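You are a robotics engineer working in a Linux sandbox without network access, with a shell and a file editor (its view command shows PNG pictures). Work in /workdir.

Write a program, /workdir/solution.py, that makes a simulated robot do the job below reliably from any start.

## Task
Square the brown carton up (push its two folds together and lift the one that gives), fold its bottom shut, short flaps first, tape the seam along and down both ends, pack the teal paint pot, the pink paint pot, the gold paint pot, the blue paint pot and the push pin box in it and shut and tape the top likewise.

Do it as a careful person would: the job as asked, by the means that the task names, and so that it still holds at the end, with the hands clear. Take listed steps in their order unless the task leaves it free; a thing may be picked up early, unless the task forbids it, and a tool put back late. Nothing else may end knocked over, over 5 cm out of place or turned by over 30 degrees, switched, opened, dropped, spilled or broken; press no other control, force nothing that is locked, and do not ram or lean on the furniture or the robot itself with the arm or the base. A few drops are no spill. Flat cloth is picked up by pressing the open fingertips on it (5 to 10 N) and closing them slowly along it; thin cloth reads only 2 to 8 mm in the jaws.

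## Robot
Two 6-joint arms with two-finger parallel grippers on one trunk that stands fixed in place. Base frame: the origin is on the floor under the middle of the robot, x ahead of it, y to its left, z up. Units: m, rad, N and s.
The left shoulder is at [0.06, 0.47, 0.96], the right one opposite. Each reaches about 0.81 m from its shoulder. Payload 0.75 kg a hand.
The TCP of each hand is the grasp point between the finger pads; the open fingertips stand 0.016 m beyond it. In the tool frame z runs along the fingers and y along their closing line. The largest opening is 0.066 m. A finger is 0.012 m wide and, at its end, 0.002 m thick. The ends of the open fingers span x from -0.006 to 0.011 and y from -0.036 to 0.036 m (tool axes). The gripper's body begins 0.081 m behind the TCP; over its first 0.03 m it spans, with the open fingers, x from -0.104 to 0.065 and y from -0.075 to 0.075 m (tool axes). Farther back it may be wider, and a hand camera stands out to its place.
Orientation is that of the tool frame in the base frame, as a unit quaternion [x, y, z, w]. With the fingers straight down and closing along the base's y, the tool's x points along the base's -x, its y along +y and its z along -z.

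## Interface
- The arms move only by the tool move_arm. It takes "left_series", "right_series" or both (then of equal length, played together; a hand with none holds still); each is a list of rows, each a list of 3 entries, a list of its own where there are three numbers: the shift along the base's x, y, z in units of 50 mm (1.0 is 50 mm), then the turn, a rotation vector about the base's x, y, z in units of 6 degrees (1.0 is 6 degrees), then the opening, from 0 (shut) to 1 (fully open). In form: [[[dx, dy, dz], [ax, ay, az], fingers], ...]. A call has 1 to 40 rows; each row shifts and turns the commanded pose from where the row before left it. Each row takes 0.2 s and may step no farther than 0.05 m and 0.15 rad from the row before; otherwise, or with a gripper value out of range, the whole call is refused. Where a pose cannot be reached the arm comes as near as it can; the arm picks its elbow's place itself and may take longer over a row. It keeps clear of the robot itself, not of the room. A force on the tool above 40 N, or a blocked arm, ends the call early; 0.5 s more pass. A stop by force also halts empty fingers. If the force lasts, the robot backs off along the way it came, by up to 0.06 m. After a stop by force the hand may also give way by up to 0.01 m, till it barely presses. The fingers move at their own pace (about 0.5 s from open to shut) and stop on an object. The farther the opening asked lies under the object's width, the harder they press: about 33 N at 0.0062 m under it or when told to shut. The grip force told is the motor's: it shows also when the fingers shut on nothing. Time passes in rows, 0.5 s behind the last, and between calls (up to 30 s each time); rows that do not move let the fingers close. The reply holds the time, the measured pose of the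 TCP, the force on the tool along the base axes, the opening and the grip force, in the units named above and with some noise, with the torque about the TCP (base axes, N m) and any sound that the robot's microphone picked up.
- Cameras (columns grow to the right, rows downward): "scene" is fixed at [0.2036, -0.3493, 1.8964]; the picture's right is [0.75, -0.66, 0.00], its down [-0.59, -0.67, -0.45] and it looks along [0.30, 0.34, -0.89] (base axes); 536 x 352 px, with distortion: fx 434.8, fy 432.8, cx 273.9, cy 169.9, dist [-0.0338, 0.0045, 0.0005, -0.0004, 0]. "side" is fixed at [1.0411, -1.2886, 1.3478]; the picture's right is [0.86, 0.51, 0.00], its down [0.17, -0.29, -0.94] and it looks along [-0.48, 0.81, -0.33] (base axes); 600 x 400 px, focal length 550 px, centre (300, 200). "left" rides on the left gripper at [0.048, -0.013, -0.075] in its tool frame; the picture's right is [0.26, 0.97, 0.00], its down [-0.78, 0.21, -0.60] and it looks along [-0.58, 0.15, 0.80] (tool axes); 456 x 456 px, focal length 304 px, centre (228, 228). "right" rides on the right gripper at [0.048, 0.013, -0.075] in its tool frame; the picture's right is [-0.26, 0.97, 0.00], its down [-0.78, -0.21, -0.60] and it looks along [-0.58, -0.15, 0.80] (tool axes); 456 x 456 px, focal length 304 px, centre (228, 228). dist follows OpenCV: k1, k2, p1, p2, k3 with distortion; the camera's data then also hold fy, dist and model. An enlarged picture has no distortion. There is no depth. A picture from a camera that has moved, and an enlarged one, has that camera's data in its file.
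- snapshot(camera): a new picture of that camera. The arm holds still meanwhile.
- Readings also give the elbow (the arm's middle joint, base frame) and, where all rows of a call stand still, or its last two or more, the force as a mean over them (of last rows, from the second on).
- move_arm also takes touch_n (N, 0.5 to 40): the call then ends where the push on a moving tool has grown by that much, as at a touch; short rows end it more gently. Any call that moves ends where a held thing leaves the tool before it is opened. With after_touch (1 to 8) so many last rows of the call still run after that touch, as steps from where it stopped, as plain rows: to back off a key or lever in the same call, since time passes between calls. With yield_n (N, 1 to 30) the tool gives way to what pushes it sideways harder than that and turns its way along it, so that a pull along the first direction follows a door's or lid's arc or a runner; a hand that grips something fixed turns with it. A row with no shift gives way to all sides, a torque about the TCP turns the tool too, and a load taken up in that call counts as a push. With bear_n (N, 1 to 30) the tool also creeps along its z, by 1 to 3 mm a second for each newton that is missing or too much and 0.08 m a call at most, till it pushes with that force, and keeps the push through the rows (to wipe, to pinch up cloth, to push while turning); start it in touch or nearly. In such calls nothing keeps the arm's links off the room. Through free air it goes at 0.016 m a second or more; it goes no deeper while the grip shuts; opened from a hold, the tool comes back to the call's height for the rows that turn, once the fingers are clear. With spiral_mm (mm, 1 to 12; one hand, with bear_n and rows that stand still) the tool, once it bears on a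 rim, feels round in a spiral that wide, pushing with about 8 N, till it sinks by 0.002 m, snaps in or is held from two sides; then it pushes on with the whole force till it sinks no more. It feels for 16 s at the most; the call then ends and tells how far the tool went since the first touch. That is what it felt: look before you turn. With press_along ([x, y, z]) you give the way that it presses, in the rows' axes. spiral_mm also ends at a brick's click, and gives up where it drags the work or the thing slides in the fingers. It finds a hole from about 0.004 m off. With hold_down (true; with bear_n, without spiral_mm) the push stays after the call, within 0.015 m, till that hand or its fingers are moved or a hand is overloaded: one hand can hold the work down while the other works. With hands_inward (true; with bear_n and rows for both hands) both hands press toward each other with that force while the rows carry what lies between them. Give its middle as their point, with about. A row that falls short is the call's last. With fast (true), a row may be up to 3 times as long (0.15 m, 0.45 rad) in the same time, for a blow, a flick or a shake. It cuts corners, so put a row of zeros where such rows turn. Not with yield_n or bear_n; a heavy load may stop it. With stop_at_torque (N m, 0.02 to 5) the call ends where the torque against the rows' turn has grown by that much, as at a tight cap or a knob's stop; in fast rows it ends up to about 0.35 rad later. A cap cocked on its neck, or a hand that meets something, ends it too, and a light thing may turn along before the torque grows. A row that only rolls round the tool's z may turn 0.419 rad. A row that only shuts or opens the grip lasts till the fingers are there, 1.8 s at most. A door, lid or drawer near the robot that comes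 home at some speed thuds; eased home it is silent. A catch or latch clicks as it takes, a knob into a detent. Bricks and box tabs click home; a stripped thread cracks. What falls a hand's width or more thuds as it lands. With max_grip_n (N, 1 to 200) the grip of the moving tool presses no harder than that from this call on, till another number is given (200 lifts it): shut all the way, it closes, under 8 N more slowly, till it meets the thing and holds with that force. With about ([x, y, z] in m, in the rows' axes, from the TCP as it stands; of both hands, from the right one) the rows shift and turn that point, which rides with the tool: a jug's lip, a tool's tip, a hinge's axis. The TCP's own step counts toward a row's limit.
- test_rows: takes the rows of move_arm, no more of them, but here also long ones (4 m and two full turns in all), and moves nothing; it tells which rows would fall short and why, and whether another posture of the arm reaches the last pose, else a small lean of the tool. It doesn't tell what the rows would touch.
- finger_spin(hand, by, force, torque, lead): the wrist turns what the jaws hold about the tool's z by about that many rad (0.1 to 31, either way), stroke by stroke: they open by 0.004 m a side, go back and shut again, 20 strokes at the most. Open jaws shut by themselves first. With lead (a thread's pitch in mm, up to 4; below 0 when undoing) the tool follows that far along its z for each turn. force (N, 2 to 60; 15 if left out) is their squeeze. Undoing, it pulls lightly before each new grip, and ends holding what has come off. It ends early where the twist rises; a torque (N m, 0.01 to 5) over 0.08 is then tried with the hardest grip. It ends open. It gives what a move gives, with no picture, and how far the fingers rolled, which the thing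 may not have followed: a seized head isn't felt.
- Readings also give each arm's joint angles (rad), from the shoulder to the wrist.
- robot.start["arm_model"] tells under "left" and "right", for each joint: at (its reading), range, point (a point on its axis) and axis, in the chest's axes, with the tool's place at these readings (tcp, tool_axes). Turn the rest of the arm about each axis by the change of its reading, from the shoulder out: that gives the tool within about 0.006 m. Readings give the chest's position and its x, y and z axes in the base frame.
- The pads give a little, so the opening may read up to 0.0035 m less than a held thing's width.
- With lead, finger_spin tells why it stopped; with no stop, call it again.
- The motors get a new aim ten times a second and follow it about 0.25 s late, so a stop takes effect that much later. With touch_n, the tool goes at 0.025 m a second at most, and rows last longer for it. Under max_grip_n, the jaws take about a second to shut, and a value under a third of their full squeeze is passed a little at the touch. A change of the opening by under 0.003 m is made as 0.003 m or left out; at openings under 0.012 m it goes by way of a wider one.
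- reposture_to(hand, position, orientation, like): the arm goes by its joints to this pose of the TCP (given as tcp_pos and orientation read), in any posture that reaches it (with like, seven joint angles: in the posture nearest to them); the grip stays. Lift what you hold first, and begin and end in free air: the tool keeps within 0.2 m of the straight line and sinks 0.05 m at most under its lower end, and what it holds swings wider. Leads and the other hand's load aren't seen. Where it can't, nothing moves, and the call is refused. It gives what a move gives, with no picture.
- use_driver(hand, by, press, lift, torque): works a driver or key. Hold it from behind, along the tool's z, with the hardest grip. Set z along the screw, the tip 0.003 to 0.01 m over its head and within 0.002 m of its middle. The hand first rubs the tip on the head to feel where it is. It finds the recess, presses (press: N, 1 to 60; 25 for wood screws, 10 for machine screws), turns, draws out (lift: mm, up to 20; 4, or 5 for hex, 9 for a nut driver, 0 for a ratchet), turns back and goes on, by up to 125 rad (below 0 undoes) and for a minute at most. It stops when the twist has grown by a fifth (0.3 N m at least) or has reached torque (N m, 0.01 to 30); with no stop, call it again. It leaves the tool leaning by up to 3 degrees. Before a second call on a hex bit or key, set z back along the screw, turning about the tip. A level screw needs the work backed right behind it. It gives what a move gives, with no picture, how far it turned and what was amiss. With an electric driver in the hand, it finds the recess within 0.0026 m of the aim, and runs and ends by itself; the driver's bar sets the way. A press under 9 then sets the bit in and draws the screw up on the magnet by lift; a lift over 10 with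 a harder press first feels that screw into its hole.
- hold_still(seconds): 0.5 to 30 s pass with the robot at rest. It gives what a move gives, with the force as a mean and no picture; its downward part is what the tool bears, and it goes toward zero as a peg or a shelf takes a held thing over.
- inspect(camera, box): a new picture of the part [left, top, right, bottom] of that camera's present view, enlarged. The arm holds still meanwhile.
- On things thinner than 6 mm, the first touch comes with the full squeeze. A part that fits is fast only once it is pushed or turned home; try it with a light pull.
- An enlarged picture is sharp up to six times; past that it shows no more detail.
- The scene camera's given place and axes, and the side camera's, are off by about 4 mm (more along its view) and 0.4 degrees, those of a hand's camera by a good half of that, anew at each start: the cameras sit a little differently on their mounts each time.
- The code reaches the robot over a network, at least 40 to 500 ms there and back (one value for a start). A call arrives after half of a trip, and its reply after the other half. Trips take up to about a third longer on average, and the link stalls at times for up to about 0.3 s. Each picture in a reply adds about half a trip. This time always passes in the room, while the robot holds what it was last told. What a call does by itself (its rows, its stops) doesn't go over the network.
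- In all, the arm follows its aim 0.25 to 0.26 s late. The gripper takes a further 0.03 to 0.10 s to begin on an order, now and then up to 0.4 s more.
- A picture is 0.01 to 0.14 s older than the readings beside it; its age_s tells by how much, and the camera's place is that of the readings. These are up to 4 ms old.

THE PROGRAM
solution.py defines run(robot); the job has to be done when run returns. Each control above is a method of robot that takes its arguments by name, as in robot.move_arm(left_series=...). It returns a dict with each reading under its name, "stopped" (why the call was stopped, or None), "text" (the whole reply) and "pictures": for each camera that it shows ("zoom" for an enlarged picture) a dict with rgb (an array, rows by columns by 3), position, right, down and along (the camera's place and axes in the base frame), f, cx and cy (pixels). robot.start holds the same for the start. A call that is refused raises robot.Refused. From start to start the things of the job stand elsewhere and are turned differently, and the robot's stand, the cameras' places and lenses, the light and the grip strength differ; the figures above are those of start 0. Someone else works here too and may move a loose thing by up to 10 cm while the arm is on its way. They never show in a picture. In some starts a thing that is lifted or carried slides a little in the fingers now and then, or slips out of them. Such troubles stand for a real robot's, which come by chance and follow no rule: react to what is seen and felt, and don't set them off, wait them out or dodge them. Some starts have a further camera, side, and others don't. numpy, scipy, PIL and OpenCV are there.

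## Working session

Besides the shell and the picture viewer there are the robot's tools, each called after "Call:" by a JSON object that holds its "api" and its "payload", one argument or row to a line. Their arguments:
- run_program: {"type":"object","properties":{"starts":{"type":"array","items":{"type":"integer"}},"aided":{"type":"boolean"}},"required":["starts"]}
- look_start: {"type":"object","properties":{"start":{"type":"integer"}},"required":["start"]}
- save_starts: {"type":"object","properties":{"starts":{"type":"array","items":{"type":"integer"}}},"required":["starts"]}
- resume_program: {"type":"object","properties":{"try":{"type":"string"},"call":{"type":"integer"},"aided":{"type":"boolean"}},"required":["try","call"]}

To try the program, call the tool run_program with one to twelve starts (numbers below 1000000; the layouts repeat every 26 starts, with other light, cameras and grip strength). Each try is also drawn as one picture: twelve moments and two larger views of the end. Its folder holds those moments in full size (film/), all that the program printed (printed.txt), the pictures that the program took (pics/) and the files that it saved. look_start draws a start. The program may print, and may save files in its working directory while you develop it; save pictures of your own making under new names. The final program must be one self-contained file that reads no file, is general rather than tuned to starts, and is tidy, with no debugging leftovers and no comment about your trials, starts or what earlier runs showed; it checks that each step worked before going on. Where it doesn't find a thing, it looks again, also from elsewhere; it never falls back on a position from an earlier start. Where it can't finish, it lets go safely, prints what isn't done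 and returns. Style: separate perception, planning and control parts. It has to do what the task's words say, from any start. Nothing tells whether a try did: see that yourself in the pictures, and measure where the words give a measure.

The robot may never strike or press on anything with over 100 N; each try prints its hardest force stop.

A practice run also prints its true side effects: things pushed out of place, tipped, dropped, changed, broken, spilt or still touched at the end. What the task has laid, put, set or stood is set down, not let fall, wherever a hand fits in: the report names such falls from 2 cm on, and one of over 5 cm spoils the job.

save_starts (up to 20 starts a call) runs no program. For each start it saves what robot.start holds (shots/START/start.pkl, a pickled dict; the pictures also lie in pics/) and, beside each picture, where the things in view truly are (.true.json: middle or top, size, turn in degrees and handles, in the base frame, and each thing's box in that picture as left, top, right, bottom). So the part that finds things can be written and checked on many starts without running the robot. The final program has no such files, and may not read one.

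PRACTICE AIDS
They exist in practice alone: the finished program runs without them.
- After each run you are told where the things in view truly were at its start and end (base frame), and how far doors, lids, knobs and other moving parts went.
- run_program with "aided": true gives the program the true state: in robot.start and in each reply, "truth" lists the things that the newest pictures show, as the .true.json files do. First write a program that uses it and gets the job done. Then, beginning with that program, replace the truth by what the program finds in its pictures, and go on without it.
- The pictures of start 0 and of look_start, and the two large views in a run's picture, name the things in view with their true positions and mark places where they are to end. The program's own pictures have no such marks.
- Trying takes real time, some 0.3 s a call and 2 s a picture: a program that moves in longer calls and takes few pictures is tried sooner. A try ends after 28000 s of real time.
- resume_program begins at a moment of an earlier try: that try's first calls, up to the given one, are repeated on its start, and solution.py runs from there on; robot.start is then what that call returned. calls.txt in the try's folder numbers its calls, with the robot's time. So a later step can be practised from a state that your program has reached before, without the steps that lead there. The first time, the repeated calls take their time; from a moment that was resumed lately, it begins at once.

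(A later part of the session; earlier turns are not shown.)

View /workdir/view/m.png

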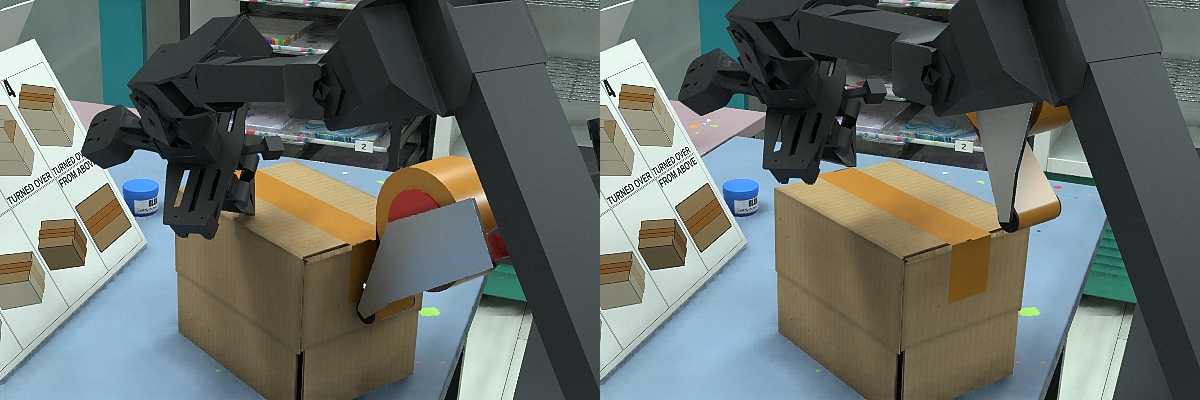

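```bash
cd /workdir; wc -l src/*.py; cat src/a_geometry.py src/b_things.py
```

```text
   263 src/a_geometry.py
   136 src/b_things.py
   187 src/c_vision.py
   109 src/d_finding.py
   214 src/e_planning.py
   261 src/f_steps.py
   228 src/g_control.py
   164 src/h_worker.py
    86 src/i_items.py
   325 src/j_job.py
  1973 total
import copy
import itertools
import math
from math import radians as rad

import cv2
import numpy as np
from scipy.spatial.transform import Rotation

# ======================================================================================
# Geometry
# ======================================================================================

EX, EY, UP = np.eye(3)
HANDS = ("left", "right")


class Trouble(Exception):
    """A step did not work, or cannot be done."""


def vec(*numbers):
    return np.array(numbers, float)


def degrees(*span):
    return np.radians(np.arange(*span))


def unit(v):
    return np.asarray(v, float) / np.linalg.norm(v)


def level(v):
    """The horizontal part of a vector."""
    return vec(v[0], v[1], 0.0)


def heading(azimuth):
    return vec(math.cos(azimuth), math.sin(azimuth), 0)


def wrap(angle):
    return (angle + np.pi) % (2 * np.pi) - np.pi


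def turn(rotvec):
    """Rotation matrix of a rotation vector."""
    return cv2.Rodrigues(np.asarray(rotvec, float))[0]


def rotvec_of(matrix):
    return Rotation.from_matrix(matrix).as_rotvec()


def turn_about(axis, angles):
    """Rotation matrices about the x, y or z axis (0, 1, 2) for an array of angles."""
    angles = np.asarray(angles, float)
    i, j = (axis + 1) % 3, (axis + 2) % 3
    out = np.zeros(angles.shape + (3, 3))
    out[..., axis, axis] = 1
    out[..., i, i] = out[..., j, j] = np.cos(angles)
    out[..., j, i] = np.sin(angles)
    out[..., i, j] = -np.sin(angles)
    return out


def tool_axes(fingers, closing):
    """Tool orientation with the fingers along one way, closing as nearly as can be along another."""
    z = unit(fingers)
    y = unit(closing - z * (closing @ z))
    return np.column_stack([np.cross(y, z), y, z])


class Pose:
    """A position p and an orientation R. `a @ b` chains poses, `a(points)` maps points."""

    def __init__(self, p=(0, 0, 0), R=np.eye(3)):
        self.p, self.R = np.array(p, float), np.array(R, float)

    @staticmethod
    def on_level(x, y, z, yaw):
        return Pose((x, y, z), turn_about(2, yaw))

    @property
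    def yaw(self):
        return math.atan2(self.R[1, 0], self.R[0, 0])

    def __matmul__(self, other):
        return Pose(self(other.p), self.R @ other.R)

    def __call__(self, points):
        return np.asarray(points, float) @ self.R.T + self.p

    def inverse(self):
        return Pose(-self.R.T @ self.p, self.R.T)

    def shifted(self, by):
        return Pose(self.p + by, self.R)

    def turned(self, rotvec, about=None):
        about = self.p if about is None else about
        R = turn(rotvec)
        return Pose(about + R @ (self.p - about), R @ self.R)

    def gap_to(self, other):
        """The shift and the rotation vector that lead from this pose to the other, as six numbers."""
        return np.r_[other.p - self.p, rotvec_of(other.R @ self.R.T)]

    def moved(self, gap):
        return Pose(self.p + gap[:3], turn(gap[3:]) @ self.R)


class Box:
    """A cuboid, or the drum round its z axis: the pose of its middle, its half sizes and its colour's name."""

    def __init__(self, name, pose, half, colour=None, drum=False):
        self.name, self.pose, self.half, self.colour, self.drum = name, pose, np.array(half, float), colour, drum

    @staticmethod
    def between(name, frame, low, high, colour=None, drum=False):
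        low, high = np.array(low, float), np.array(high, float)
        return Box(name, Pose(frame((low + high) / 2), frame.R), np.abs(high - low) / 2, colour, drum)


class Boxes:
    """Many cuboids, for distances and lines of sight."""

    def __init__(self, boxes):
        self.list = list(boxes)
        self.p = np.array([b.pose.p for b in self.list]).reshape(-1, 3)
        self.R = np.array([b.pose.R for b in self.list]).reshape(-1, 3, 3)
        self.half = np.array([b.half for b in self.list]).reshape(-1, 3)
        self.drum = np.array([b.drum for b in self.list], bool)

    def local(self, points):
        """The points in each box's own frame: (..., boxes, 3)."""
        flat = points.reshape(-1, 3) @ self.R.transpose(1, 0, 2).reshape(3, -1)
        return flat.reshape(points.shape[:-1] + (-1, 3)) - np.einsum("bi,bij->bj", self.p, self.R)

    def distance(self, points):
        """Signed distance from each point to each box: (..., boxes)."""
        over = np.abs(self.local(points))
        over[..., self.drum, 0] = np.hypot(over[..., self.drum, 0], over[..., self.drum, 1])
        over[..., self.drum, 1] = -1
        over -= self.half
        outside = np.maximum(over, 0)
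        return np.sqrt(np.einsum("...i,...i", outside, outside)) + np.minimum(over.max(-1), 0)

    def pierced(self, eye, points):
        """Where each line from the eye through a point enters each box, as a share of the way (inf: nowhere)."""
        start = self.local(eye)
        way = self.local(points) - start
        way[np.abs(way) < 1e-9] = 1e-9
        a, b = (-self.half - start) / way, (self.half - start) / way
        enter, leave = np.minimum(a, b), np.maximum(a, b)
        from_axis, flat = start[self.drum, :2], way[..., self.drum, :2]
        middle = -(from_axis * flat).sum(-1) / (flat ** 2).sum(-1)
        spare = self.half[self.drum, 0] ** 2 - ((from_axis + middle[..., None] * flat) ** 2).sum(-1)
        chord = np.sqrt(np.maximum(spare, 0) / (flat ** 2).sum(-1))
        enter[..., self.drum, :2], leave[..., self.drum, :2] = (middle - chord)[..., None], (middle + chord)[..., None]
        enter, leave = enter.max(-1), leave.min(-1)
        return np.where((enter < leave) & (leave > 0), enter, np.inf)


# ======================================================================================
# The robot's build
# ======================================================================================

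SHOULDER = {"left": vec(0.06, 0.47, 0.96), "right": vec(0.06, -0.47, 0.96)}
UPPER_ARM, FOREARM, HAND_LENGTH = vec(0.06, 0, 0.30), 0.30, 0.20
JOINT_AXES = (2, 1, 1, 2, 1, 2)
SAFE_LOW, SAFE_HIGH = vec(-2.0, -1.5, 0.42, -3.0, 0.25, -3.02), vec(2.0, 1.17, 2.75, 3.0, 2.15, 3.02)
FULL_OPENING = 0.066
FINGERTIP = 0.015
DECK = Box.between("deck", Pose(), (-0.35, -0.8, 0.75), (0.18, 0.8, 0.833))


def finger_balls(opening):
    """Balls (x, y, z, radius) in the tool frame that fill the two fingers."""
    balls = []
    for depth in (0.003, 0.012, 0.024, 0.038, 0.054, 0.070, 0.086):
        radius = min(max(0.002, 0.001 + 0.21 * depth), 0.015)
        across = min(0.006 + 0.34 * depth, 0.030) - radius
        for side, x in itertools.product((-1, 1), (-across, 0, across)):
            balls.append((x + 0.002, side * (opening / 2 + radius * 0.8), FINGERTIP - depth, radius))
    return np.array(balls)


FINGER_BALLS = len(finger_balls(0))
PALM_BALLS = np.array(
    [(x, y, -0.093, 0.016) for x in (-0.022, 0.016) for y in np.linspace(-0.062, 0.062, 6)]
    + [(0, 0, -0.128, 0.038), (0, 0, -0.165, 0.036), (0, 0, -0.2, 0.04), (0.048, 0, -0.087, 0.02)]
    + [(-0.088, y, z, 0.026) for y in (-0.007, 0.007) for z in (-0.114, -0.128)] + [(-0.05, 0, -0.14, 0.024)])
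FOREARM_BALLS = np.array([(0, 0, 0.05 * (i + 1), r) for i, r in enumerate((0.05, 0.035, 0.035, 0.046, 0.048))])
UPPER_ARM_BALLS = np.array([(0, 0, z, 0.045) for z in (0.08, 0.15, 0.22, 0.29)] + [(0.06, 0, 0.3, 0.065)])
NO_LOAD = np.zeros((0, 4))


def joint_margin(q):
    """How far the joints keep inside their range, and from the stretched arm and the straight wrist."""
    return np.minimum(q - SAFE_LOW, SAFE_HIGH - q).min(-1)


class Linkage:
    """One arm's geometry. `error` holds how far its joints' zeros (6), its shoulder (3) and its camera (6) are off."""

    DOUBT = np.r_[0.012, 0.008, 0.008, 0.04, 0.025, 0.04, [0.004] * 3, [0.0025] * 3, [0.004] * 3]

    def __init__(self, hand, error=np.zeros(15)):
        self.zero, self.shoulder, self.camera_error = error[:6], SHOULDER[hand] + error[6:9], error[9:]

    def chain(self, q):
        """For joint readings (..., 6): the orientation behind each joint, and the elbow, the wrist and the TCP."""
        q = q + self.zero
        frames = list(itertools.accumulate((turn_about(a, q[..., i]) for i, a in enumerate(JOINT_AXES)), np.matmul))
        elbow = self.shoulder + frames[1] @ UPPER_ARM
        wrist = elbow + frames[2][..., 2] * FOREARM
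        return frames, elbow, wrist, wrist + frames[5][..., 2] * HAND_LENGTH

    def pose(self, q):
        frames, _, _, tcp = self.chain(q)
        return Pose(tcp, frames[5])

    def joints(self, poses):
        """Joint readings (n, 6) for poses, elbow up and wrist bent the usual way; NaN where out of reach."""
        R = np.array([pose.R for pose in poses])
        x, y, z = (np.array([pose.p for pose in poses]) - R[..., 2] * HAND_LENGTH - self.shoulder).T
        upper, crank = math.hypot(UPPER_ARM[0], UPPER_ARM[2]), math.atan2(UPPER_ARM[0], UPPER_ARM[2])
        cosine = (x * x + y * y + z * z - upper ** 2 - FOREARM ** 2) / (2 * upper * FOREARM)
        bend = np.arccos(np.where(np.abs(cosine) <= 1, cosine, np.nan))
        waist = np.arctan2(y, x)
        lift = np.arctan2(np.hypot(x, y), z) - np.arctan2(FOREARM * np.sin(bend), upper + FOREARM * cosine)
        M = np.swapaxes(turn_about(2, waist) @ turn_about(1, lift + bend), -1, -2) @ R
        return wrap(np.column_stack([waist, lift - crank, bend + crank, np.arctan2(M[:, 1, 2], M[:, 0, 2]),
                                     np.arccos(np.clip(M[:, 2, 2], -1, 1)), np.arctan2(M[:, 2, 1], -M[:, 2, 0])]) - self.zero)

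    def track(self, poses):
        """Joint readings along a row of poses, or None where the arm cannot follow it in one sweep."""
        q = self.joints(poses)
        return q if joint_margin(q).min() >= 0 and np.abs(np.diff(q, axis=0)).max(initial=0) < 2.5 else None

    def balls(self, q, opening, load=NO_LOAD):
        """Middles (..., n, 3) and radii (n) of balls that fill the fingers, a load, the palm and the arm, in order."""
        frames, elbow, _, tcp = self.chain(q)
        parts = [(np.vstack([finger_balls(opening), load, PALM_BALLS]), frames[5], tcp),
                 (FOREARM_BALLS, frames[2], elbow), (UPPER_ARM_BALLS, frames[1], self.shoulder)]
        middles = [balls[:, :3] @ np.swapaxes(R, -1, -2) + origin[..., None, :] for balls, R, origin in parts]
        return np.concatenate(middles, -2), np.concatenate([balls[:, 3] for balls, _, _ in parts])

    def torques(self, q, force, place=None, joints=6):
        """The torques about the first so many joints of a force that acts at a place, or at the TCP."""
        frames, elbow, wrist, tcp = self.chain(q)
        levers = (tcp if place is None else place) - np.array([self.shoulder, self.shoulder, elbow, wrist, wrist, wrist])
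        axes = np.array([frame[:, axis] for frame, axis in zip(frames, JOINT_AXES)])
        return (axes * np.cross(levers, force)).sum(1) * (np.arange(6) < joints)

    def sag(self, q):
        """How far the soft joints give under the arm's own weight."""
        _, elbow, wrist, tcp = self.chain(q)
        weights = ((7.8, 0.7 * elbow + 0.3 * self.shoulder, 2), (7.2, 0.37 * elbow + 0.63 * wrist, 3),
                   (6.4, 0.55 * wrist + 0.45 * tcp, 5))
        return sum(self.torques(q, -UP * newtons, *where) for newtons, *where in weights) * (0, 0.0029, 0.0029, 0.017, 0.009, 0)


# ======================================================================================
# The things of the job
# ======================================================================================

USUAL_TABLE = 0.74                  # a first guess of the table's height
BOARD = 0.0034                      # thickness of the card
HALF_LENGTH, HALF_WIDTH = 0.105, 0.075
LONG_HINGE, SHORT_HINGE = 0.048, 0.044
FLAP, SLOT = 0.076, 0.003
WALLS = ("front", "right", "back", "left")
LONG_WALLS, SHORT_WALLS = ("front", "back"), ("left", "right")
BOTTOM, TOP = 1, -1

POTS = ("teal paint pot", "pink paint pot", "gold paint pot", "blue paint pot")
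PINS, GUN, LEAFLET, CARTON = "push pin box", "tape gun", "leaflet", "carton"
ITEMS = POTS + (PINS,)
GUN_MIDDLE, ROLLER, ROLLER_RADIUS = 0.029, vec(0.1415, -0.0505, 0), 0.012
LEAN = Pose(R=turn_about(1, 0.49))


def drum(x, y, radius, low, high, colour=None):
    return Box.between(None, Pose(), (x - radius, y - radius, low), (x + radius, y + radius, high), colour, True)


def cuboid(low, high, colour=None, frame=Pose()):
    return Box.between(None, frame, low, high, colour)


SHAPES = {name: [drum(0, 0, 0.0255, 0.027, 0.0395, name.split()[0]), drum(0, 0, 0.024, 0, 0.027)] for name in POTS}
SHAPES[PINS] = [cuboid((-0.025, -0.0375, 0), (0.025, 0.0375, 0.034), "purple")]
SHAPES[GUN] = [cuboid((-0.1515, -0.030, -0.016), (-0.0226, -0.008, 0.016), "red"), cuboid((-0.04, -0.028, -0.025), (-0.023, -0.01, -0.016), "red"),
               drum(0.0373, 0.0102, 0.0525, -0.024, 0.024, "tape"), drum(0.0373, 0.0102, 0.034, 0.0238, 0.0252, "hub"),
               cuboid((0.02, -0.0003, -0.024), (0.102, 0.0003, 0.024), "tape", Pose.on_level(0.0839, 0.0344, 0, rad(-62.5))),
               drum(*ROLLER[:2], ROLLER_RADIUS, -0.024, 0.024, "tape"), cuboid((0.134, -0.05, -0.025), (0.152, -0.037, 0.0255)),
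               cuboid((-0.04, -0.042, -GUN_MIDDLE), (0.14, 0.005, -0.025))]
SHAPES[LEAFLET] = [cuboid((0, -0.21, 0), (0.002, 0.21, 0.1), "print", LEAN),
                   cuboid((0, -0.21, 0.1), (0.002, 0.21, 0.304), None, LEAN),
                   cuboid((0.004, -0.21, 0), (0.06, 0.21, 0.25), None, LEAN), cuboid((0.1, -0.21, 0), (0.193, 0.21, 0.17))]


class Thing:
    """A loose thing of one of the known shapes."""

    def __init__(self, name, pose):
        self.name, self.pose = name, pose

    def changed(self, pose):
        return Thing(self.name, pose)

    def slid(self, x, y, angle):
        return self.changed(self.pose.moved(vec(x, y, 0, 0, 0, angle)))

    def slips(self, shift, angle):
        """The ways, as rows of six numbers, in which its pose may be off if it has slid and turned on the table."""
        return np.diag([shift, shift, 0, 0, 0, angle])[[0, 1] if self.name in POTS else [0, 1, 5]]

    def slips_in(self, tool, shift, angle):
        """The like for a thing between the fingers."""
        shifts = [np.r_[axis * by, 0, 0, 0] for axis, by in zip(tool.R.T, (shift, shift / 2, shift))]
        return np.array(shifts + [np.r_[np.cross(axis, self.pose.p - tool.p), axis] * by for axis, by in zip(tool.R.T, (0.03, angle, 0.03))])

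    def boxes(self):
        return [Box(self.name, self.pose @ part.pose, part.half, part.colour, part.drum) for part in SHAPES[self.name]]


class Carton(Thing):
    """Four walls and eight flaps. Its frame lies in its middle, x along the long walls, z from top to bottom.

    `corner` is the angle between the front and the left wall; a flap's angle is 0 in line with its wall
    and a right angle when shut. Flaps are named (wall, end), the end being BOTTOM or TOP.
    """

    def __init__(self, pose, corner, flaps=None):
        super().__init__(CARTON, pose)
        self.corner = corner
        self.flaps = dict(flaps or {(wall, end): 0.0 for wall in WALLS for end in (-1, 1)})

    def changed(self, pose=None, corner=None, flaps=None):
        """Lying, it keeps its front wall on the table when its corner changes."""
        pose, corner = pose or self.pose, self.corner if corner is None else corner
        if abs(pose.R[2, 2]) < 0.5:
            pose = pose @ Pose((heading(corner) - heading(self.corner)) * HALF_WIDTH)
        return Carton(pose, corner, {**self.flaps, **(flaps or {})})

    @property
    def upper_end(self):
        return BOTTOM if self.pose.R[2, 2] > 0 else TOP

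    def wall_frame(self, wall):
        """In the middle of a wall's inner face: x along it, y inward, z toward the bottom."""
        slant = heading(self.corner)
        middle, yaw = {"front": (-slant * HALF_WIDTH, 0), "back": (slant * HALF_WIDTH, np.pi),
                           "right": (EX * HALF_LENGTH, self.corner),
                           "left": (-EX * HALF_LENGTH, self.corner + np.pi)}[wall]
        return self.pose @ Pose.on_level(*middle, yaw)

    def flap_frame(self, wall, end, angle=None):
        """In the middle of a flap's hinge: x along the hinge, y toward its inner face, `end` * z along the flap."""
        angle = self.flaps[wall, end] if angle is None else angle
        hinge = LONG_HINGE if wall in LONG_WALLS else SHORT_HINGE
        return self.wall_frame(wall) @ Pose((0, -BOARD / 2, end * hinge), turn_about(0, -end * angle))

    def boxes(self):
        out = []
        for wall in WALLS:
            half, hinge = (HALF_LENGTH, LONG_HINGE) if wall in LONG_WALLS else (HALF_WIDTH, SHORT_HINGE)
            out.append(Box.between(wall, self.wall_frame(wall), (-half, -BOARD, -hinge), (half, 0, hinge), "card"))
            for end in (-1, 1):
                out.append(Box.between((wall, end), self.flap_frame(wall, end), (SLOT - half, -BOARD / 2, 0),
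                                       (half - SLOT, BOARD / 2, end * FLAP), "card"))
        return out


def sprung_back(angle):
    """The angle that a crease keeps after it was bent so far."""
    return math.copysign(0.65 * max(abs(angle) - rad(11), 0), angle)


def flat_carton(x, y, yaw, table, corner=rad(2)):
    """The carton lying on its front wall, whose middle is at x, y; yaw is the way from its left to its right fold."""
    front = Pose.on_level(x, y, table + BOARD, yaw) @ Pose(R=turn_about(0, np.pi / 2))
    return Carton(front @ Pose(heading(corner) * HALF_WIDTH), corner)


def as_delivered(name, table):
    """A thing in the state in which it awaits the robot, put at the origin."""
    if name == CARTON:
        return flat_carton(0, 0, rad(-90), table)
    return Thing(name, Pose((0, 0, table + GUN_MIDDLE * (name == GUN))))


def standing_carton(x, y, yaw, table, corner=np.pi / 2):
    """The carton standing bottom up on its open top flaps."""
    return Carton(Pose.on_level(x, y, table + LONG_HINGE + FLAP, yaw), corner)
```

```bash
cd /workdir; cat src/c_vision.py src/d_finding.py
```

```text
# ======================================================================================
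# Perception: pictures, and fitting models to their edges
# ======================================================================================

TABLE_RGB = vec(0.505, 0.563, 0.636)
DARK = 0.13                         # darker pixels tell nothing
COLOURS = {  # hue, how far it may stray, least and most saturation, least brightness
    "card": (33, 14, 0.24, 0.85, 0.10), "tape": (29, 12, 0.53, 1.0, 0.15), "red": (2, 12, 0.40, 1.0, 0.18),
    "hub": (3, 12, 0.42, 1.0, 0.18), "teal": (183, 16, 0.45, 1.0, 0.25), "pink": (330, 20, 0.33, 1.0, 0.30),
    "gold": (47, 13, 0.50, 1.0, 0.35), "blue": (214, 14, 0.47, 1.0, 0.25), "purple": (275, 38, 0.14, 1.0, 0.12),
    "table": (213, 25, 0.11, 0.42, 0.15), "print": (35, 30, 0.0, 0.9, 0.15), "paper": (0, 200, -1, 0.11, 0.3)}


def likeness(rgb, colour):
    """How much pixels (RGB, 0 to 1) look like a named colour, from 0 to 1."""
    hue, stray, palest, deepest, darkest = COLOURS[colour]
    hsv = cv2.cvtColor(np.float32(rgb).reshape(-1, 1, 3), cv2.COLOR_RGB2HSV).reshape(rgb.shape)
    off = np.abs((hsv[..., 0] - hue + 180) % 360 - 180)
    margins = ((stray - off) / 6, (hsv[..., 1] - palest) / 0.08, (deepest - hsv[..., 1]) / 0.08 + (deepest == 1),
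               (hsv[..., 2] - darkest) / 0.05)
    like = np.clip(np.minimum.reduce(margins) + 0.5, 0, 1)
    return np.maximum(like, likeness(rgb, "paper")) if colour == "print" else like


class View:
    """A picture with its camera (x right, y down, z ahead), and the balls of the robot that hide parts of it.

    `wobble` tells how far the camera may be turned from the pose that is given.
    """

    def __init__(self, picture, pose, hiding=(np.zeros((0, 3)), np.zeros(0)), gain=1.0, wobble=0.0):
        self.rgb = cv2.GaussianBlur(np.float32(picture["rgb"] / 255 * gain), (0, 0), 0.8)
        self.pose, self.hiding, self.wobble = pose, hiding, wobble
        self.focal, self.centre = picture["f"], vec(picture["cx"], picture["cy"]) - 0.5
        self.size = vec(*self.rgb.shape[1::-1])

    def project(self, points, pose=None):
        """Pixel places and depths."""
        local = (pose or self.pose).inverse()(points)
        return self.centre + self.focal * local[..., :2] / np.maximum(local[..., 2:], 1e-4), local[..., 2]

    def rays(self, pixels, pose=None):
        flat = (np.asarray(pixels, float) - self.centre) / self.focal
        return np.concatenate([flat, np.ones_like(flat[..., :1])], -1) @ (pose or self.pose).R.T

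    def at_height(self, pixels, z):
        rays = self.rays(pixels)
        return self.pose.p + rays * (z - self.pose.p[2]) / rays[..., 2:]

    def colours_at(self, pixels):
        grid = np.float32(pixels).reshape(-1, pixels.shape[-2], 2)
        return cv2.remap(self.rgb, grid, None, cv2.INTER_LINEAR).reshape(pixels.shape[:-1] + (3,))

    def shows(self, points, pose=None, border=3):
        """Which points lie in the picture and are not hidden by the robot."""
        pixels, depth = self.project(points, pose)
        seen = (depth > 0.02) & np.all((pixels > border) & (pixels < self.size - 1 - border), -1)
        way, balls = self.rays(pixels) * depth[..., None], self.hiding[0] - self.pose.p
        length = np.linalg.norm(way, axis=-1, keepdims=True)
        along = (way / length) @ balls.T
        aside = (balls ** 2).sum(-1) - along ** 2
        return seen & ~np.any((along > 0) & (along < length) & (aside < self.hiding[1] ** 2), -1)


def prism_edges(corners):
    """The edges of a prism of half height 1 over a polygon: their ends and the normals of the faces beside them."""
    following = np.roll(corners, -1, 0)
    sides = np.c_[following[:, 1] - corners[:, 1], corners[:, 0] - following[:, 0], np.zeros(len(corners))]
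    edges = []
    for a, b, side, before in zip(corners, following, sides, np.roll(sides, 1, 0)):
        edges += [((*a, z), (*b, z), side, UP * z) for z in (-1, 1)] + [((*a, -1), (*a, 1), side, before)]
    return np.array(edges, float).transpose(1, 0, 2)


CUBOID_EDGES = prism_edges(np.array([(1, 1), (-1, 1), (-1, -1), (1, -1)]))
DRUM_EDGES = prism_edges(np.array([(math.cos(a), math.sin(a)) for a in np.arange(32) * np.pi / 16]))


class Outline:
    """Points on the visible outlines of coloured boxes, each with the way out of its box in the picture."""

    def __init__(self, view, camera, boxes, spacing=9.0):
        found = [self.of_box(view, camera, box, spacing) + (i,) for i, box in enumerate(boxes.list) if box.colour]
        local, along = (np.vstack([f[k] for f in found]) for k in (0, 1))
        index = np.concatenate([np.full(len(f[0]), f[2]) for f in found])
        points = np.einsum("nij,nj->ni", boxes.R[index], local) + boxes.p[index]
        outward = np.cross(along, points - camera.p)
        outward *= np.sign(np.einsum("ni,ni->n", outward, points - boxes.p[index]))[:, None]
        normal = (outward @ camera.R)[:, :2]
        normal /= np.linalg.norm(normal, axis=1, keepdims=True) + 1e-12
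        pixels, depth = view.project(points, camera)
        hidden = boxes.pierced(camera.p, points)
        hidden[np.arange(len(index)), index] = np.inf
        keep = view.shows(points, camera) & ((1 - hidden.min(1)) * depth < 0.001)
        beyond = boxes.pierced(camera.p, camera.p + view.rays(pixels + 2.5 * normal, camera) * depth[:, None])
        behind, step = beyond.argmin(1), (beyond.min(1) - 1) * depth
        colours = np.array([box.colour or "" for box in boxes.list])
        inner = np.isfinite(step) & (colours[behind] == colours[index])
        faces = np.einsum("bij,bj->bi", boxes.R, np.eye(3)[boxes.half.argmin(1)])
        flush = np.abs(np.einsum("ni,ni->n", faces[behind], faces[index])) > 0.9
        keep &= ~(inner & flush & (step < 0.012))
        keep &= view.colours_at(pixels + 3 * normal).max(-1) > DARK
        self.local, self.index, self.normal, self.inner = local[keep], index[keep], normal[keep], inner[keep]
        self.pixels, self.depth, self.colour = pixels[keep], depth[keep], colours[index[keep]]

    @staticmethod
    def of_box(view, camera, box, spacing):
        a, b, one, other = DRUM_EDGES if box.drum else CUBOID_EDGES
        eye = box.pose.inverse()(camera.p) / box.half
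        rim = (((eye - a) * one).sum(1) > 0) != (((eye - a) * other).sum(1) > 0)
        a, b = a[rim] * box.half, b[rim] * box.half
        step = max(spacing * np.linalg.norm(box.pose.p - camera.p) / view.focal, 0.003)
        counts = np.maximum(np.round(np.linalg.norm(b - a, axis=1) / step).astype(int), int(box.drum))
        edge = np.repeat(np.arange(len(a)), counts)
        share = (np.arange(len(edge)) - np.repeat(np.cumsum(counts) - counts, counts) + 0.5) / counts[edge]
        return a[edge] + (b - a)[edge] * share[:, None], (b - a)[edge] @ box.pose.R.T

    def points(self, boxes):
        return np.einsum("nij,nj->ni", boxes.R[self.index], self.local) + boxes.p[self.index]

    def search(self, view, reach):
        """The likeliest edge within `reach` pixels of each point: how far outward it lies, and how clear it is."""
        offsets = np.arange(-math.ceil(reach.max()) - 4, math.ceil(reach.max()) + 5)
        along = self.normal[:, ::-1] * (-1, 1)
        line = self.pixels[:, None] + offsets[:, None] * self.normal[:, None]
        profile = sum(view.colours_at(line + k * along[:, None]) for k in (-2, 0, 2)) / 3
        like = np.zeros(profile.shape[:2])
        for colour in set(self.colour):
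            like[self.colour == colour] = likeness(profile[self.colour == colour], colour)
        change = np.linalg.norm(profile[:, 2:] - profile[:, :-2], axis=-1)[:, 2:-2]
        inside, outside = like[:, :-6], like[:, 6:]
        brightness = profile.max(-1)
        fits = np.where(self.inner[:, None], inside * outside, inside * (1 - outside) * (brightness[:, 6:] > DARK))
        clear = fits * np.minimum(change / (0.25 * brightness[:, 3:-3] + 0.02), 1 + change)
        offsets = offsets[3:-3]
        inside_picture = np.all((line[:, 3:-3] > 3) & (line[:, 3:-3] < view.size - 4), -1)
        peak = (change[:, 1:-1] >= change[:, :-2]) & (change[:, 1:-1] > change[:, 2:]) & inside_picture[:, 1:-1]
        near = np.exp(-(offsets[1:-1] / reach[:, None]) ** 2) * (np.abs(offsets[1:-1]) <= reach[:, None])
        score = peak * clear[:, 1:-1] * near
        rows, best = np.arange(len(score)), score.argmax(1) + 1
        low, top, high = (change[rows, best + k] for k in (-1, 0, 1))
        shift = np.clip(0.5 * (high - low) / (2 * top - low - high + 1e-9), -0.5, 0.5)
        return offsets[best] + shift, np.minimum(clear[rows, best], 1) * (score.max(1) > 0.05)


class Fit:
    """The numbers of a model that make its outline lie on the edges in some views.

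    `model(x)` gives the boxes and the pose of each view's camera; `spread` tells how far each number may be off.
    """

    def __init__(self, views, model, guess, spread, rounds=7):
        guess, spread = np.array(guess, float), np.array(spread, float)
        self.x, doubt = guess.copy(), np.diag(spread ** 2)
        for _ in range(rounds):
            slopes, offsets, clear, widths, grain, inner = self.measure(views, model, spread, doubt)
            self.seen = len(offsets)
            step = np.zeros(len(guess))
            for narrowing in (1.0, 0.6, 0.35, 0.2, 0.12, 0.0):
                scale = np.maximum(widths * narrowing, 0.8 * grain)
                weight = clear * np.where(inner, 0.3, 1) / (1 + ((offsets - slopes @ step) / scale) ** 2) ** 2 / scale ** 2
                self.knowledge = slopes.T @ (slopes * weight[:, None]) / 6
                step = np.linalg.solve(self.knowledge + np.diag(spread ** -2.0),
                                       slopes.T @ (weight * offsets) / 6 + (guess - self.x) / spread ** 2)
            self.x += step
            self.doubt = np.linalg.inv(self.knowledge + np.diag(spread ** -2.0))
            doubt = doubt * 0.3 + self.doubt
        close = (np.abs(offsets - slopes @ step) < 2 * grain) & (clear > 0.15)
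        self.matched = int(close.sum())
        self.share = float(close[~inner].sum() / max((~inner).sum(), 1))

    def measure(self, views, model, spread, doubt):
        boxes, cameras = model(self.x)
        nudged = [model(self.x + nudge) for nudge in np.diag(spread * 1e-3)]
        columns = [(np.zeros((0, len(spread))), *np.zeros((4, 0)), np.zeros(0, bool))]
        for k, view in enumerate(views):
            outline = Outline(view, cameras[k], boxes)
            if not len(outline.index):
                continue
            moved = np.array([view.project(outline.points(b), c[k])[0] - outline.pixels for b, c in nudged])
            slopes = np.einsum("pni,ni->np", moved, outline.normal) / (spread * 1e-3)
            grain = np.clip(0.001 * view.focal / outline.depth, 1, 8)
            widths = np.clip(np.sqrt(np.einsum("np,pq,nq->n", slopes, doubt, slopes)), 1.5 * grain, 35)
            columns.append((slopes, *outline.search(view, 2 * widths + 1), widths, grain, outline.inner))
        return (np.concatenate(column) for column in zip(*columns))


# ======================================================================================
# Perception: finding and measuring things
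# ======================================================================================

def level_grid(low, high, z, cell):
    x, y = np.meshgrid(*(np.arange(a, b + cell / 2, cell) for a, b in zip(low, high)), indexing="ij")
    return np.stack([x, y, np.full_like(x, z)], -1)


def white_balance(view):
    """The gains that give the table top its true colour in a camera's pictures, if this one shows enough of it."""
    points = level_grid((0.3, -0.5), (0.7, 0.5), USUAL_TABLE, 0.01)
    rgb = view.colours_at(view.project(points)[0])
    hue, saturation, brightness = np.moveaxis(cv2.cvtColor(rgb, cv2.COLOR_RGB2HSV), -1, 0)
    bluish = view.shows(points) & (np.abs(hue - 210) < 40) & (saturation > 0.04) & (saturation < 0.55) & (brightness > 0.25)
    return TABLE_RGB / np.median(rgb[bluish], 0) if bluish.sum() > 60 else None


def best_match(view, thing, middle, reach, angles):
    """The thing, slid to within reach (x, y) of a middle and turned by one of the angles, that best matches a picture.

    Also gives how well the poorest of its colours matches, from 0 to 1.
    """
    thing = thing.slid(*(middle - thing.pose.p[:2]), 0)
    boxes = Boxes(thing.boxes())
    z = np.mean([box.pose.p[2] + np.abs(box.pose.R[2]) @ box.half / 2 for box in boxes.list if box.colour])
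    size = (np.linalg.norm(boxes.p - thing.pose.p, axis=1) + np.linalg.norm(boxes.half, axis=1)).max()
    cell = max(0.003, size / 45)
    edge = cell * math.ceil(size / cell + 6)
    patch, field = (level_grid(middle - half, middle + half, z, cell) for half in (edge, edge + reach))
    rgb = view.colours_at(view.project(field)[0])
    likes = {colour: likeness(rgb, colour) for colour in {box.colour for box in boxes.list} - {None}}
    trials = []
    for angle in angles:
        boxes = Boxes(thing.slid(0, 0, angle).boxes())
        hits = boxes.pierced(view.pose.p, patch)
        anything = np.isfinite(hits.min(-1))
        matches = []
        for colour, like in likes.items():
            inside = anything & np.array([box.colour == colour for box in boxes.list])[hits.argmin(-1)]
            rim = (cv2.dilate(np.uint8(inside), np.ones((9, 9), np.uint8)) > 0) & ~anything
            stencil = np.float32(inside / max(inside.sum(), 1) - rim / max(rim.sum(), 1))
            matches.append(cv2.matchTemplate(like, stencil, cv2.TM_CCORR))
        total = sum(matches)
        at = np.unravel_index(total.argmax(), total.shape)
        trials.append((total[at], thing.slid(*(cell * vec(*at) - reach), angle), min(float(match[at]) for match in matches)))
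    return max(trials, key=lambda trial: trial[0])[1:]


def locate(view, thing, middle, reach, angles):
    """Like best_match; the search is repeated close by, as a thing's look depends on its place."""
    thing, _ = best_match(view, thing, vec(*middle), vec(*reach), angles)
    thing, _ = best_match(view, thing, thing.pose.p[:2], vec(0.06, 0.06), vec(*angles) - angles[len(angles) // 2])
    return best_match(view, thing, thing.pose.p[:2], vec(0.02, 0.02), (0, -0.04, 0.04)[:len(angles)])


def measure(views, thing, around, slips, corner=0.0, flaps=None):
    """Fits a thing to pictures. The last three tell how far its pose, its corner and some of its flaps may be off.

    Gives the thing and its Fit. The boxes `around` may hide parts of it.
    """
    flaps = flaps or {}
    plain = [Box(box.name, box.pose, box.half, None, box.drum) for box in around]
    parts = [np.ones(len(slips)), [corner] * (corner > 0), list(flaps.values())] + [[view.wobble] * 3 * (view.wobble > 0) for view in views]

    def varied(x):
        shares, bend, folds, *turns = np.split(x, np.cumsum([len(part) for part in parts])[:-1])
        pose = thing.pose.moved(shares @ slips)
        cameras = [view.pose.turned(by) if len(by) else view.pose for view, by in zip(views, turns)]
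        if thing.name != CARTON:
            return thing.changed(pose), cameras
        return thing.changed(pose, thing.corner + bend.sum(), {flap: thing.flaps[flap] + by for flap, by in zip(flaps, folds)}), cameras

    def model(x):
        moved, cameras = varied(x)
        return Boxes(moved.boxes() + plain), cameras

    spread = np.concatenate(parts)
    fit = Fit(views, model, np.zeros(len(spread)), spread)
    return varied(fit.x)[0], fit


def bare_table(view, spots):
    """Which of some spots have table top all round them."""
    points = spots[:, None] + level_grid((-0.04, -0.04), (0.04, 0.04), 0, 0.01).reshape(-1, 3)
    like = likeness(view.colours_at(view.project(points)[0]), "table")
    return (like * view.shows(points)).mean(1) > 0.75


def calibrate(carton, table, scene, shots):
    """Fits the flat carton, the table's height and the errors of the scene camera and of both arms to pictures.

    Each shot is a hand's view with that hand, its joint readings and the camera's pose in the tool frame.
    """
    front = carton.wall_frame("front")

    def parts(x):
        return flat_carton(*x[:4]), x[3], x[4:10], {"left": Linkage("left", x[10:25]), "right": Linkage("right", x[25:40])}

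    def model(x):
        flat, _, scene_error, linkages = parts(x)
        cameras = [linkages[hand].pose(q) @ mount.moved(linkages[hand].camera_error) for _, hand, q, mount in shots]
        return Boxes(flat.boxes()), [scene.pose.moved(scene_error)] + cameras

    fit = Fit([scene] + [shot[0] for shot in shots], model, np.r_[front.p[:2], front.yaw, table, np.zeros(36)],
              np.r_[0.012, 0.012, 0.03, 0.01, [0.004] * 3, [0.007] * 3, Linkage.DOUBT, Linkage.DOUBT], rounds=11)
    return parts(fit.x), fit
```

```bash
cd /workdir; cat src/e_planning.py
```

```text
# ======================================================================================
# Planning: where an arm may go
# ======================================================================================

def between(start, end, step=0.02, step_angle=0.1):
    """Poses on the straight way from one pose (left out) to another."""
    gap = start.gap_to(end)
    count = max(1, math.ceil(max(np.linalg.norm(gap[:3]) / step, np.linalg.norm(gap[3:]) / step_angle) - 1e-6))
    return [start.moved(gap * (i + 1) / count) for i in range(count)]


def through(poses, step=0.02, step_angle=0.1):
    """Poses on the straight ways through a row of poses."""
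    return [poses[0]] + [p for a, b in zip(poses, poses[1:]) for p in between(a, b, step, step_angle)]


def ball_gap(one, other):
    """The least distance between two sets of balls (middles, radii); the middles may have leading axes."""
    squares = ((one[0] ** 2).sum(-1)[..., :, None] + (other[0] ** 2).sum(-1)[..., None, :]
               - 2 * one[0] @ np.swapaxes(other[0], -1, -2))
    return (np.sqrt(np.maximum(squares, 0)) - one[1][:, None] - other[1]).min((-1, -2))


class World:
    """What is known of the table and the things on it."""

    def __init__(self):
        self.table, self.things = USUAL_TABLE, {}

    def __getitem__(self, name):
        return self.things[name]

    def put(self, thing):
        self.things[thing.name] = thing
        return thing

    def boxes(self, *without):
        table = Box.between("table", Pose(), (0.1, -1, self.table - 0.2), (1.2, 1, self.table))
        return [DECK, table] + [box for name, thing in self.things.items() if name not in without
                                for box in thing.boxes() if box.name not in without]


class Room:
    """What one arm, with its opening and its load, has to keep clear of.

    The fingers and the load may meet the boxes whose names are in `touching`.
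    """

    def __init__(self, linkage, opening, boxes, other_arm=None, load=NO_LOAD, touching=()):
        self.linkage, self.opening, self.load, self.other_arm = linkage, opening, load, other_arm
        self.boxes = Boxes(boxes)
        self.touched = np.array([box.name in touching for box in self.boxes.list], bool)

    def carrying(self, load):
        room = copy.copy(self)
        room.load = load
        return room

    def balls(self, q):
        return self.linkage.balls(q, self.opening, self.load)

    def clearance(self, q):
        """The least gap at each set of joint readings."""
        middles, radii = self.balls(q)
        gaps = self.boxes.distance(middles) - radii[:, None]
        gaps[..., :FINGER_BALLS + len(self.load), self.touched] = np.inf
        least = gaps.min((-1, -2))
        hand, upper = FINGER_BALLS + len(self.load) + len(PALM_BALLS), len(UPPER_ARM_BALLS)
        least = np.minimum(least, ball_gap((middles[..., :hand, :], radii[:hand]), (middles[..., -upper:, :], radii[-upper:])))
        if self.other_arm is not None:
            least = np.minimum(least, ball_gap((middles, radii), self.other_arm) - 0.005)
        return least


class Route:
    """A search for a clear way between two sets of joint angles."""

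    WEIGHT = vec(1.0, 1.0, 0.8, 0.45, 0.45, 0.3)

    def __init__(self, room, start, goal, margin=0.035):
        self.room, self.start, self.goal, self.margin = room, start, goal, margin
        self.ends = [(q, float(room.clearance(q)) - 0.002) for q in (start, goal)]
        self.random = np.random.default_rng(0)

    @staticmethod
    def span(a, b):
        return np.linalg.norm((a - b) * Route.WEIGHT, axis=-1)

    def is_clear(self, a, b):
        """Near the two ends less than the full margin will do, as they may lie close to things."""
        q = np.linspace(a, b, int(self.span(a, b) / 0.035) + 2)
        needed = np.minimum.reduce([np.full(len(q), self.margin)] + [gap + 0.06 * self.span(q, end) for end, gap in self.ends])
        return all(np.all(self.room.clearance(q[k::3]) >= needed[k::3]) for k in range(min(3, len(q))))

    def find(self):
        if self.is_clear(self.start, self.goal):
            return [self.start, self.goal]
        trees = [[(self.start, None)], [(self.goal, None)]]
        low = np.maximum(np.minimum(self.start, self.goal) - 0.7, SAFE_LOW)
        high = np.minimum(np.maximum(self.start, self.goal) + 0.7, SAFE_HIGH)
        for attempt in range(1500):
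            growing, waiting = trees[attempt % 2], trees[1 - attempt % 2]
            if not self.grow(growing, self.random.uniform(low, high), self.random.uniform(0.08, 0.5)):
                continue
            if self.grow(waiting, growing[-1][0], np.inf):
                return self.shortened(self.branch(trees[0])[::-1] + self.branch(trees[1])[1:])
        raise Trouble("no clear way for the arm")

    def grow(self, tree, toward, longest):
        spans = self.span(np.array([q for q, _ in tree]), toward)
        near = int(spans.argmin())
        q = tree[near][0] + (toward - tree[near][0]) * min(1, longest / max(spans[near], 1e-9))
        clear = self.is_clear(tree[near][0], q)
        if clear:
            tree.append((q, near))
        return clear

    @staticmethod
    def branch(tree):
        out, at = [], len(tree) - 1
        while at is not None:
            out.append(tree[at][0])
            at = tree[at][1]
        return out

    def shortened(self, way):
        for _ in range(2):
            way = [way[0]] + [q for a, b in zip(way, way[1:]) for q in np.linspace(a, b, 4)[1:]]
            short, at = [way[0]], 0
            while at < len(way) - 1:
                at = next((k for k in range(len(way) - 1, at + 1, -1) if self.is_clear(way[at], way[k])), at + 1)
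                short.append(way[at])
            way = short[::-1]
        return way


AS_GIVEN = (Pose(),)
EITHER_ROLL = (Pose(-EX * 0.003), Pose(EX * 0.003, turn_about(2, np.pi)))    # the fingertips lie a little off the TCP


def ranked_ways(room, ways, start, least, rolls, count):
    """Of some ways (cost, poses), those that the arm can follow with most room at least cost: (score, poses), best first.

    Each is tried with each roll of the tool; one that begins near the joint readings `start` is preferred.
    """
    ranked = []
    for (cost, poses), roll in itertools.product(sorted(ways, key=lambda way: way[0]), rolls):
        bar = ranked[-1][0] if len(ranked) == count else -np.inf
        if 2 - cost <= bar:
            break
        way = [pose @ roll for pose in poses]
        q = room.linkage.track(way)
        if q is not None:
            q = room.linkage.track(through(way, 0.025, 0.2))
        if q is None:
            continue
        score = min(joint_margin(q).min() / 0.25, 1) - cost - 0.15 * min(Route.span(start, q[0]), 1)
        gap = room.clearance(q).min() if score + 1 > bar else -np.inf
        if gap >= least:
            ranked = sorted(ranked + [(score + min(gap / 0.02, 1), way)], key=lambda entry: -entry[0])[:count]
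    return ranked


def best_way(room, ways, start, least=0.003, rolls=EITHER_ROLL):
    return next((way for _, way in ranked_ways(room, ways, start, least, rolls, 1)), None)


def best_pair(rooms, ways, starts, least=0.003, rolls=EITHER_ROLL):
    """Like best_way, for two arms that follow their ways together and have to keep apart."""
    options = [[(score, way, room.balls(room.linkage.joints(way))) for score, way in ranked_ways(room, own, start, least, rolls, 64)]
               for room, own, start in zip(rooms, ways, starts)]
    best, top = None, -np.inf
    for one, other in itertools.product(*options):
        gap = ball_gap(one[2], other[2]).min() if one[0] + other[0] + 1 > top else -np.inf
        if gap > 0.012 and one[0] + other[0] + min(gap / 0.03, 1) > top:
            best, top = (one[1], other[1]), one[0] + other[0] + min(gap / 0.03, 1)
    return best


def filling(boxes):
    """Balls (x, y, z, radius) that fill boxes."""
    balls = []
    for box in boxes:
        radius = np.clip(box.half.min(), 0.008, 0.014)
        inset = np.maximum(box.half - radius, 0)
        points = np.array(list(itertools.product(*(np.linspace(-h, h, math.ceil(h / radius * 0.9) + 1) for h in inset))))
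        if box.drum:
            points[:, :2] /= np.maximum(np.linalg.norm(points[:, :2], axis=1, keepdims=True) / inset[0], 1)
        balls += [(*point, radius) for point in box.pose(points)]
    return np.array(balls)


def viewpoints(room, mount, point, distance, count, lean=0.55, axis=-UP, seed=0):
    """Joint readings, drawn at random, at which a hand's camera has a point well in view."""
    random = np.random.default_rng(seed)
    poses = []
    for _ in range(count):
        aside = random.normal(size=3)
        along = unit(axis + (aside - axis * (aside @ axis)) * lean)
        camera = Pose(point - along * distance * random.uniform(0.88, 1.12), tool_axes(along, random.normal(size=3)) @ turn((-0.33, 0, 0)))
        poses.append(camera @ mount.inverse())
    q = room.linkage.joints(poses)
    q = q[joint_margin(q) > 0.08]
    return q[room.clearance(q) > 0.04] if len(q) else q


def spread_out(q, count, start):
    """So many of the joint readings, as unlike each other as can be, in a short order from the start."""
    chosen = [q[np.abs(q[:, 3]).argmax()]]
    while len(chosen) < count:
        chosen.append(q[np.min([np.linalg.norm((q - c) * (2, 1, 1, 1, 1, 0.4), axis=1) for c in chosen], 0).argmax()])
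    return min(itertools.permutations(chosen), key=lambda order: np.abs(np.diff([start, *order], axis=0)).max(1).sum())
```

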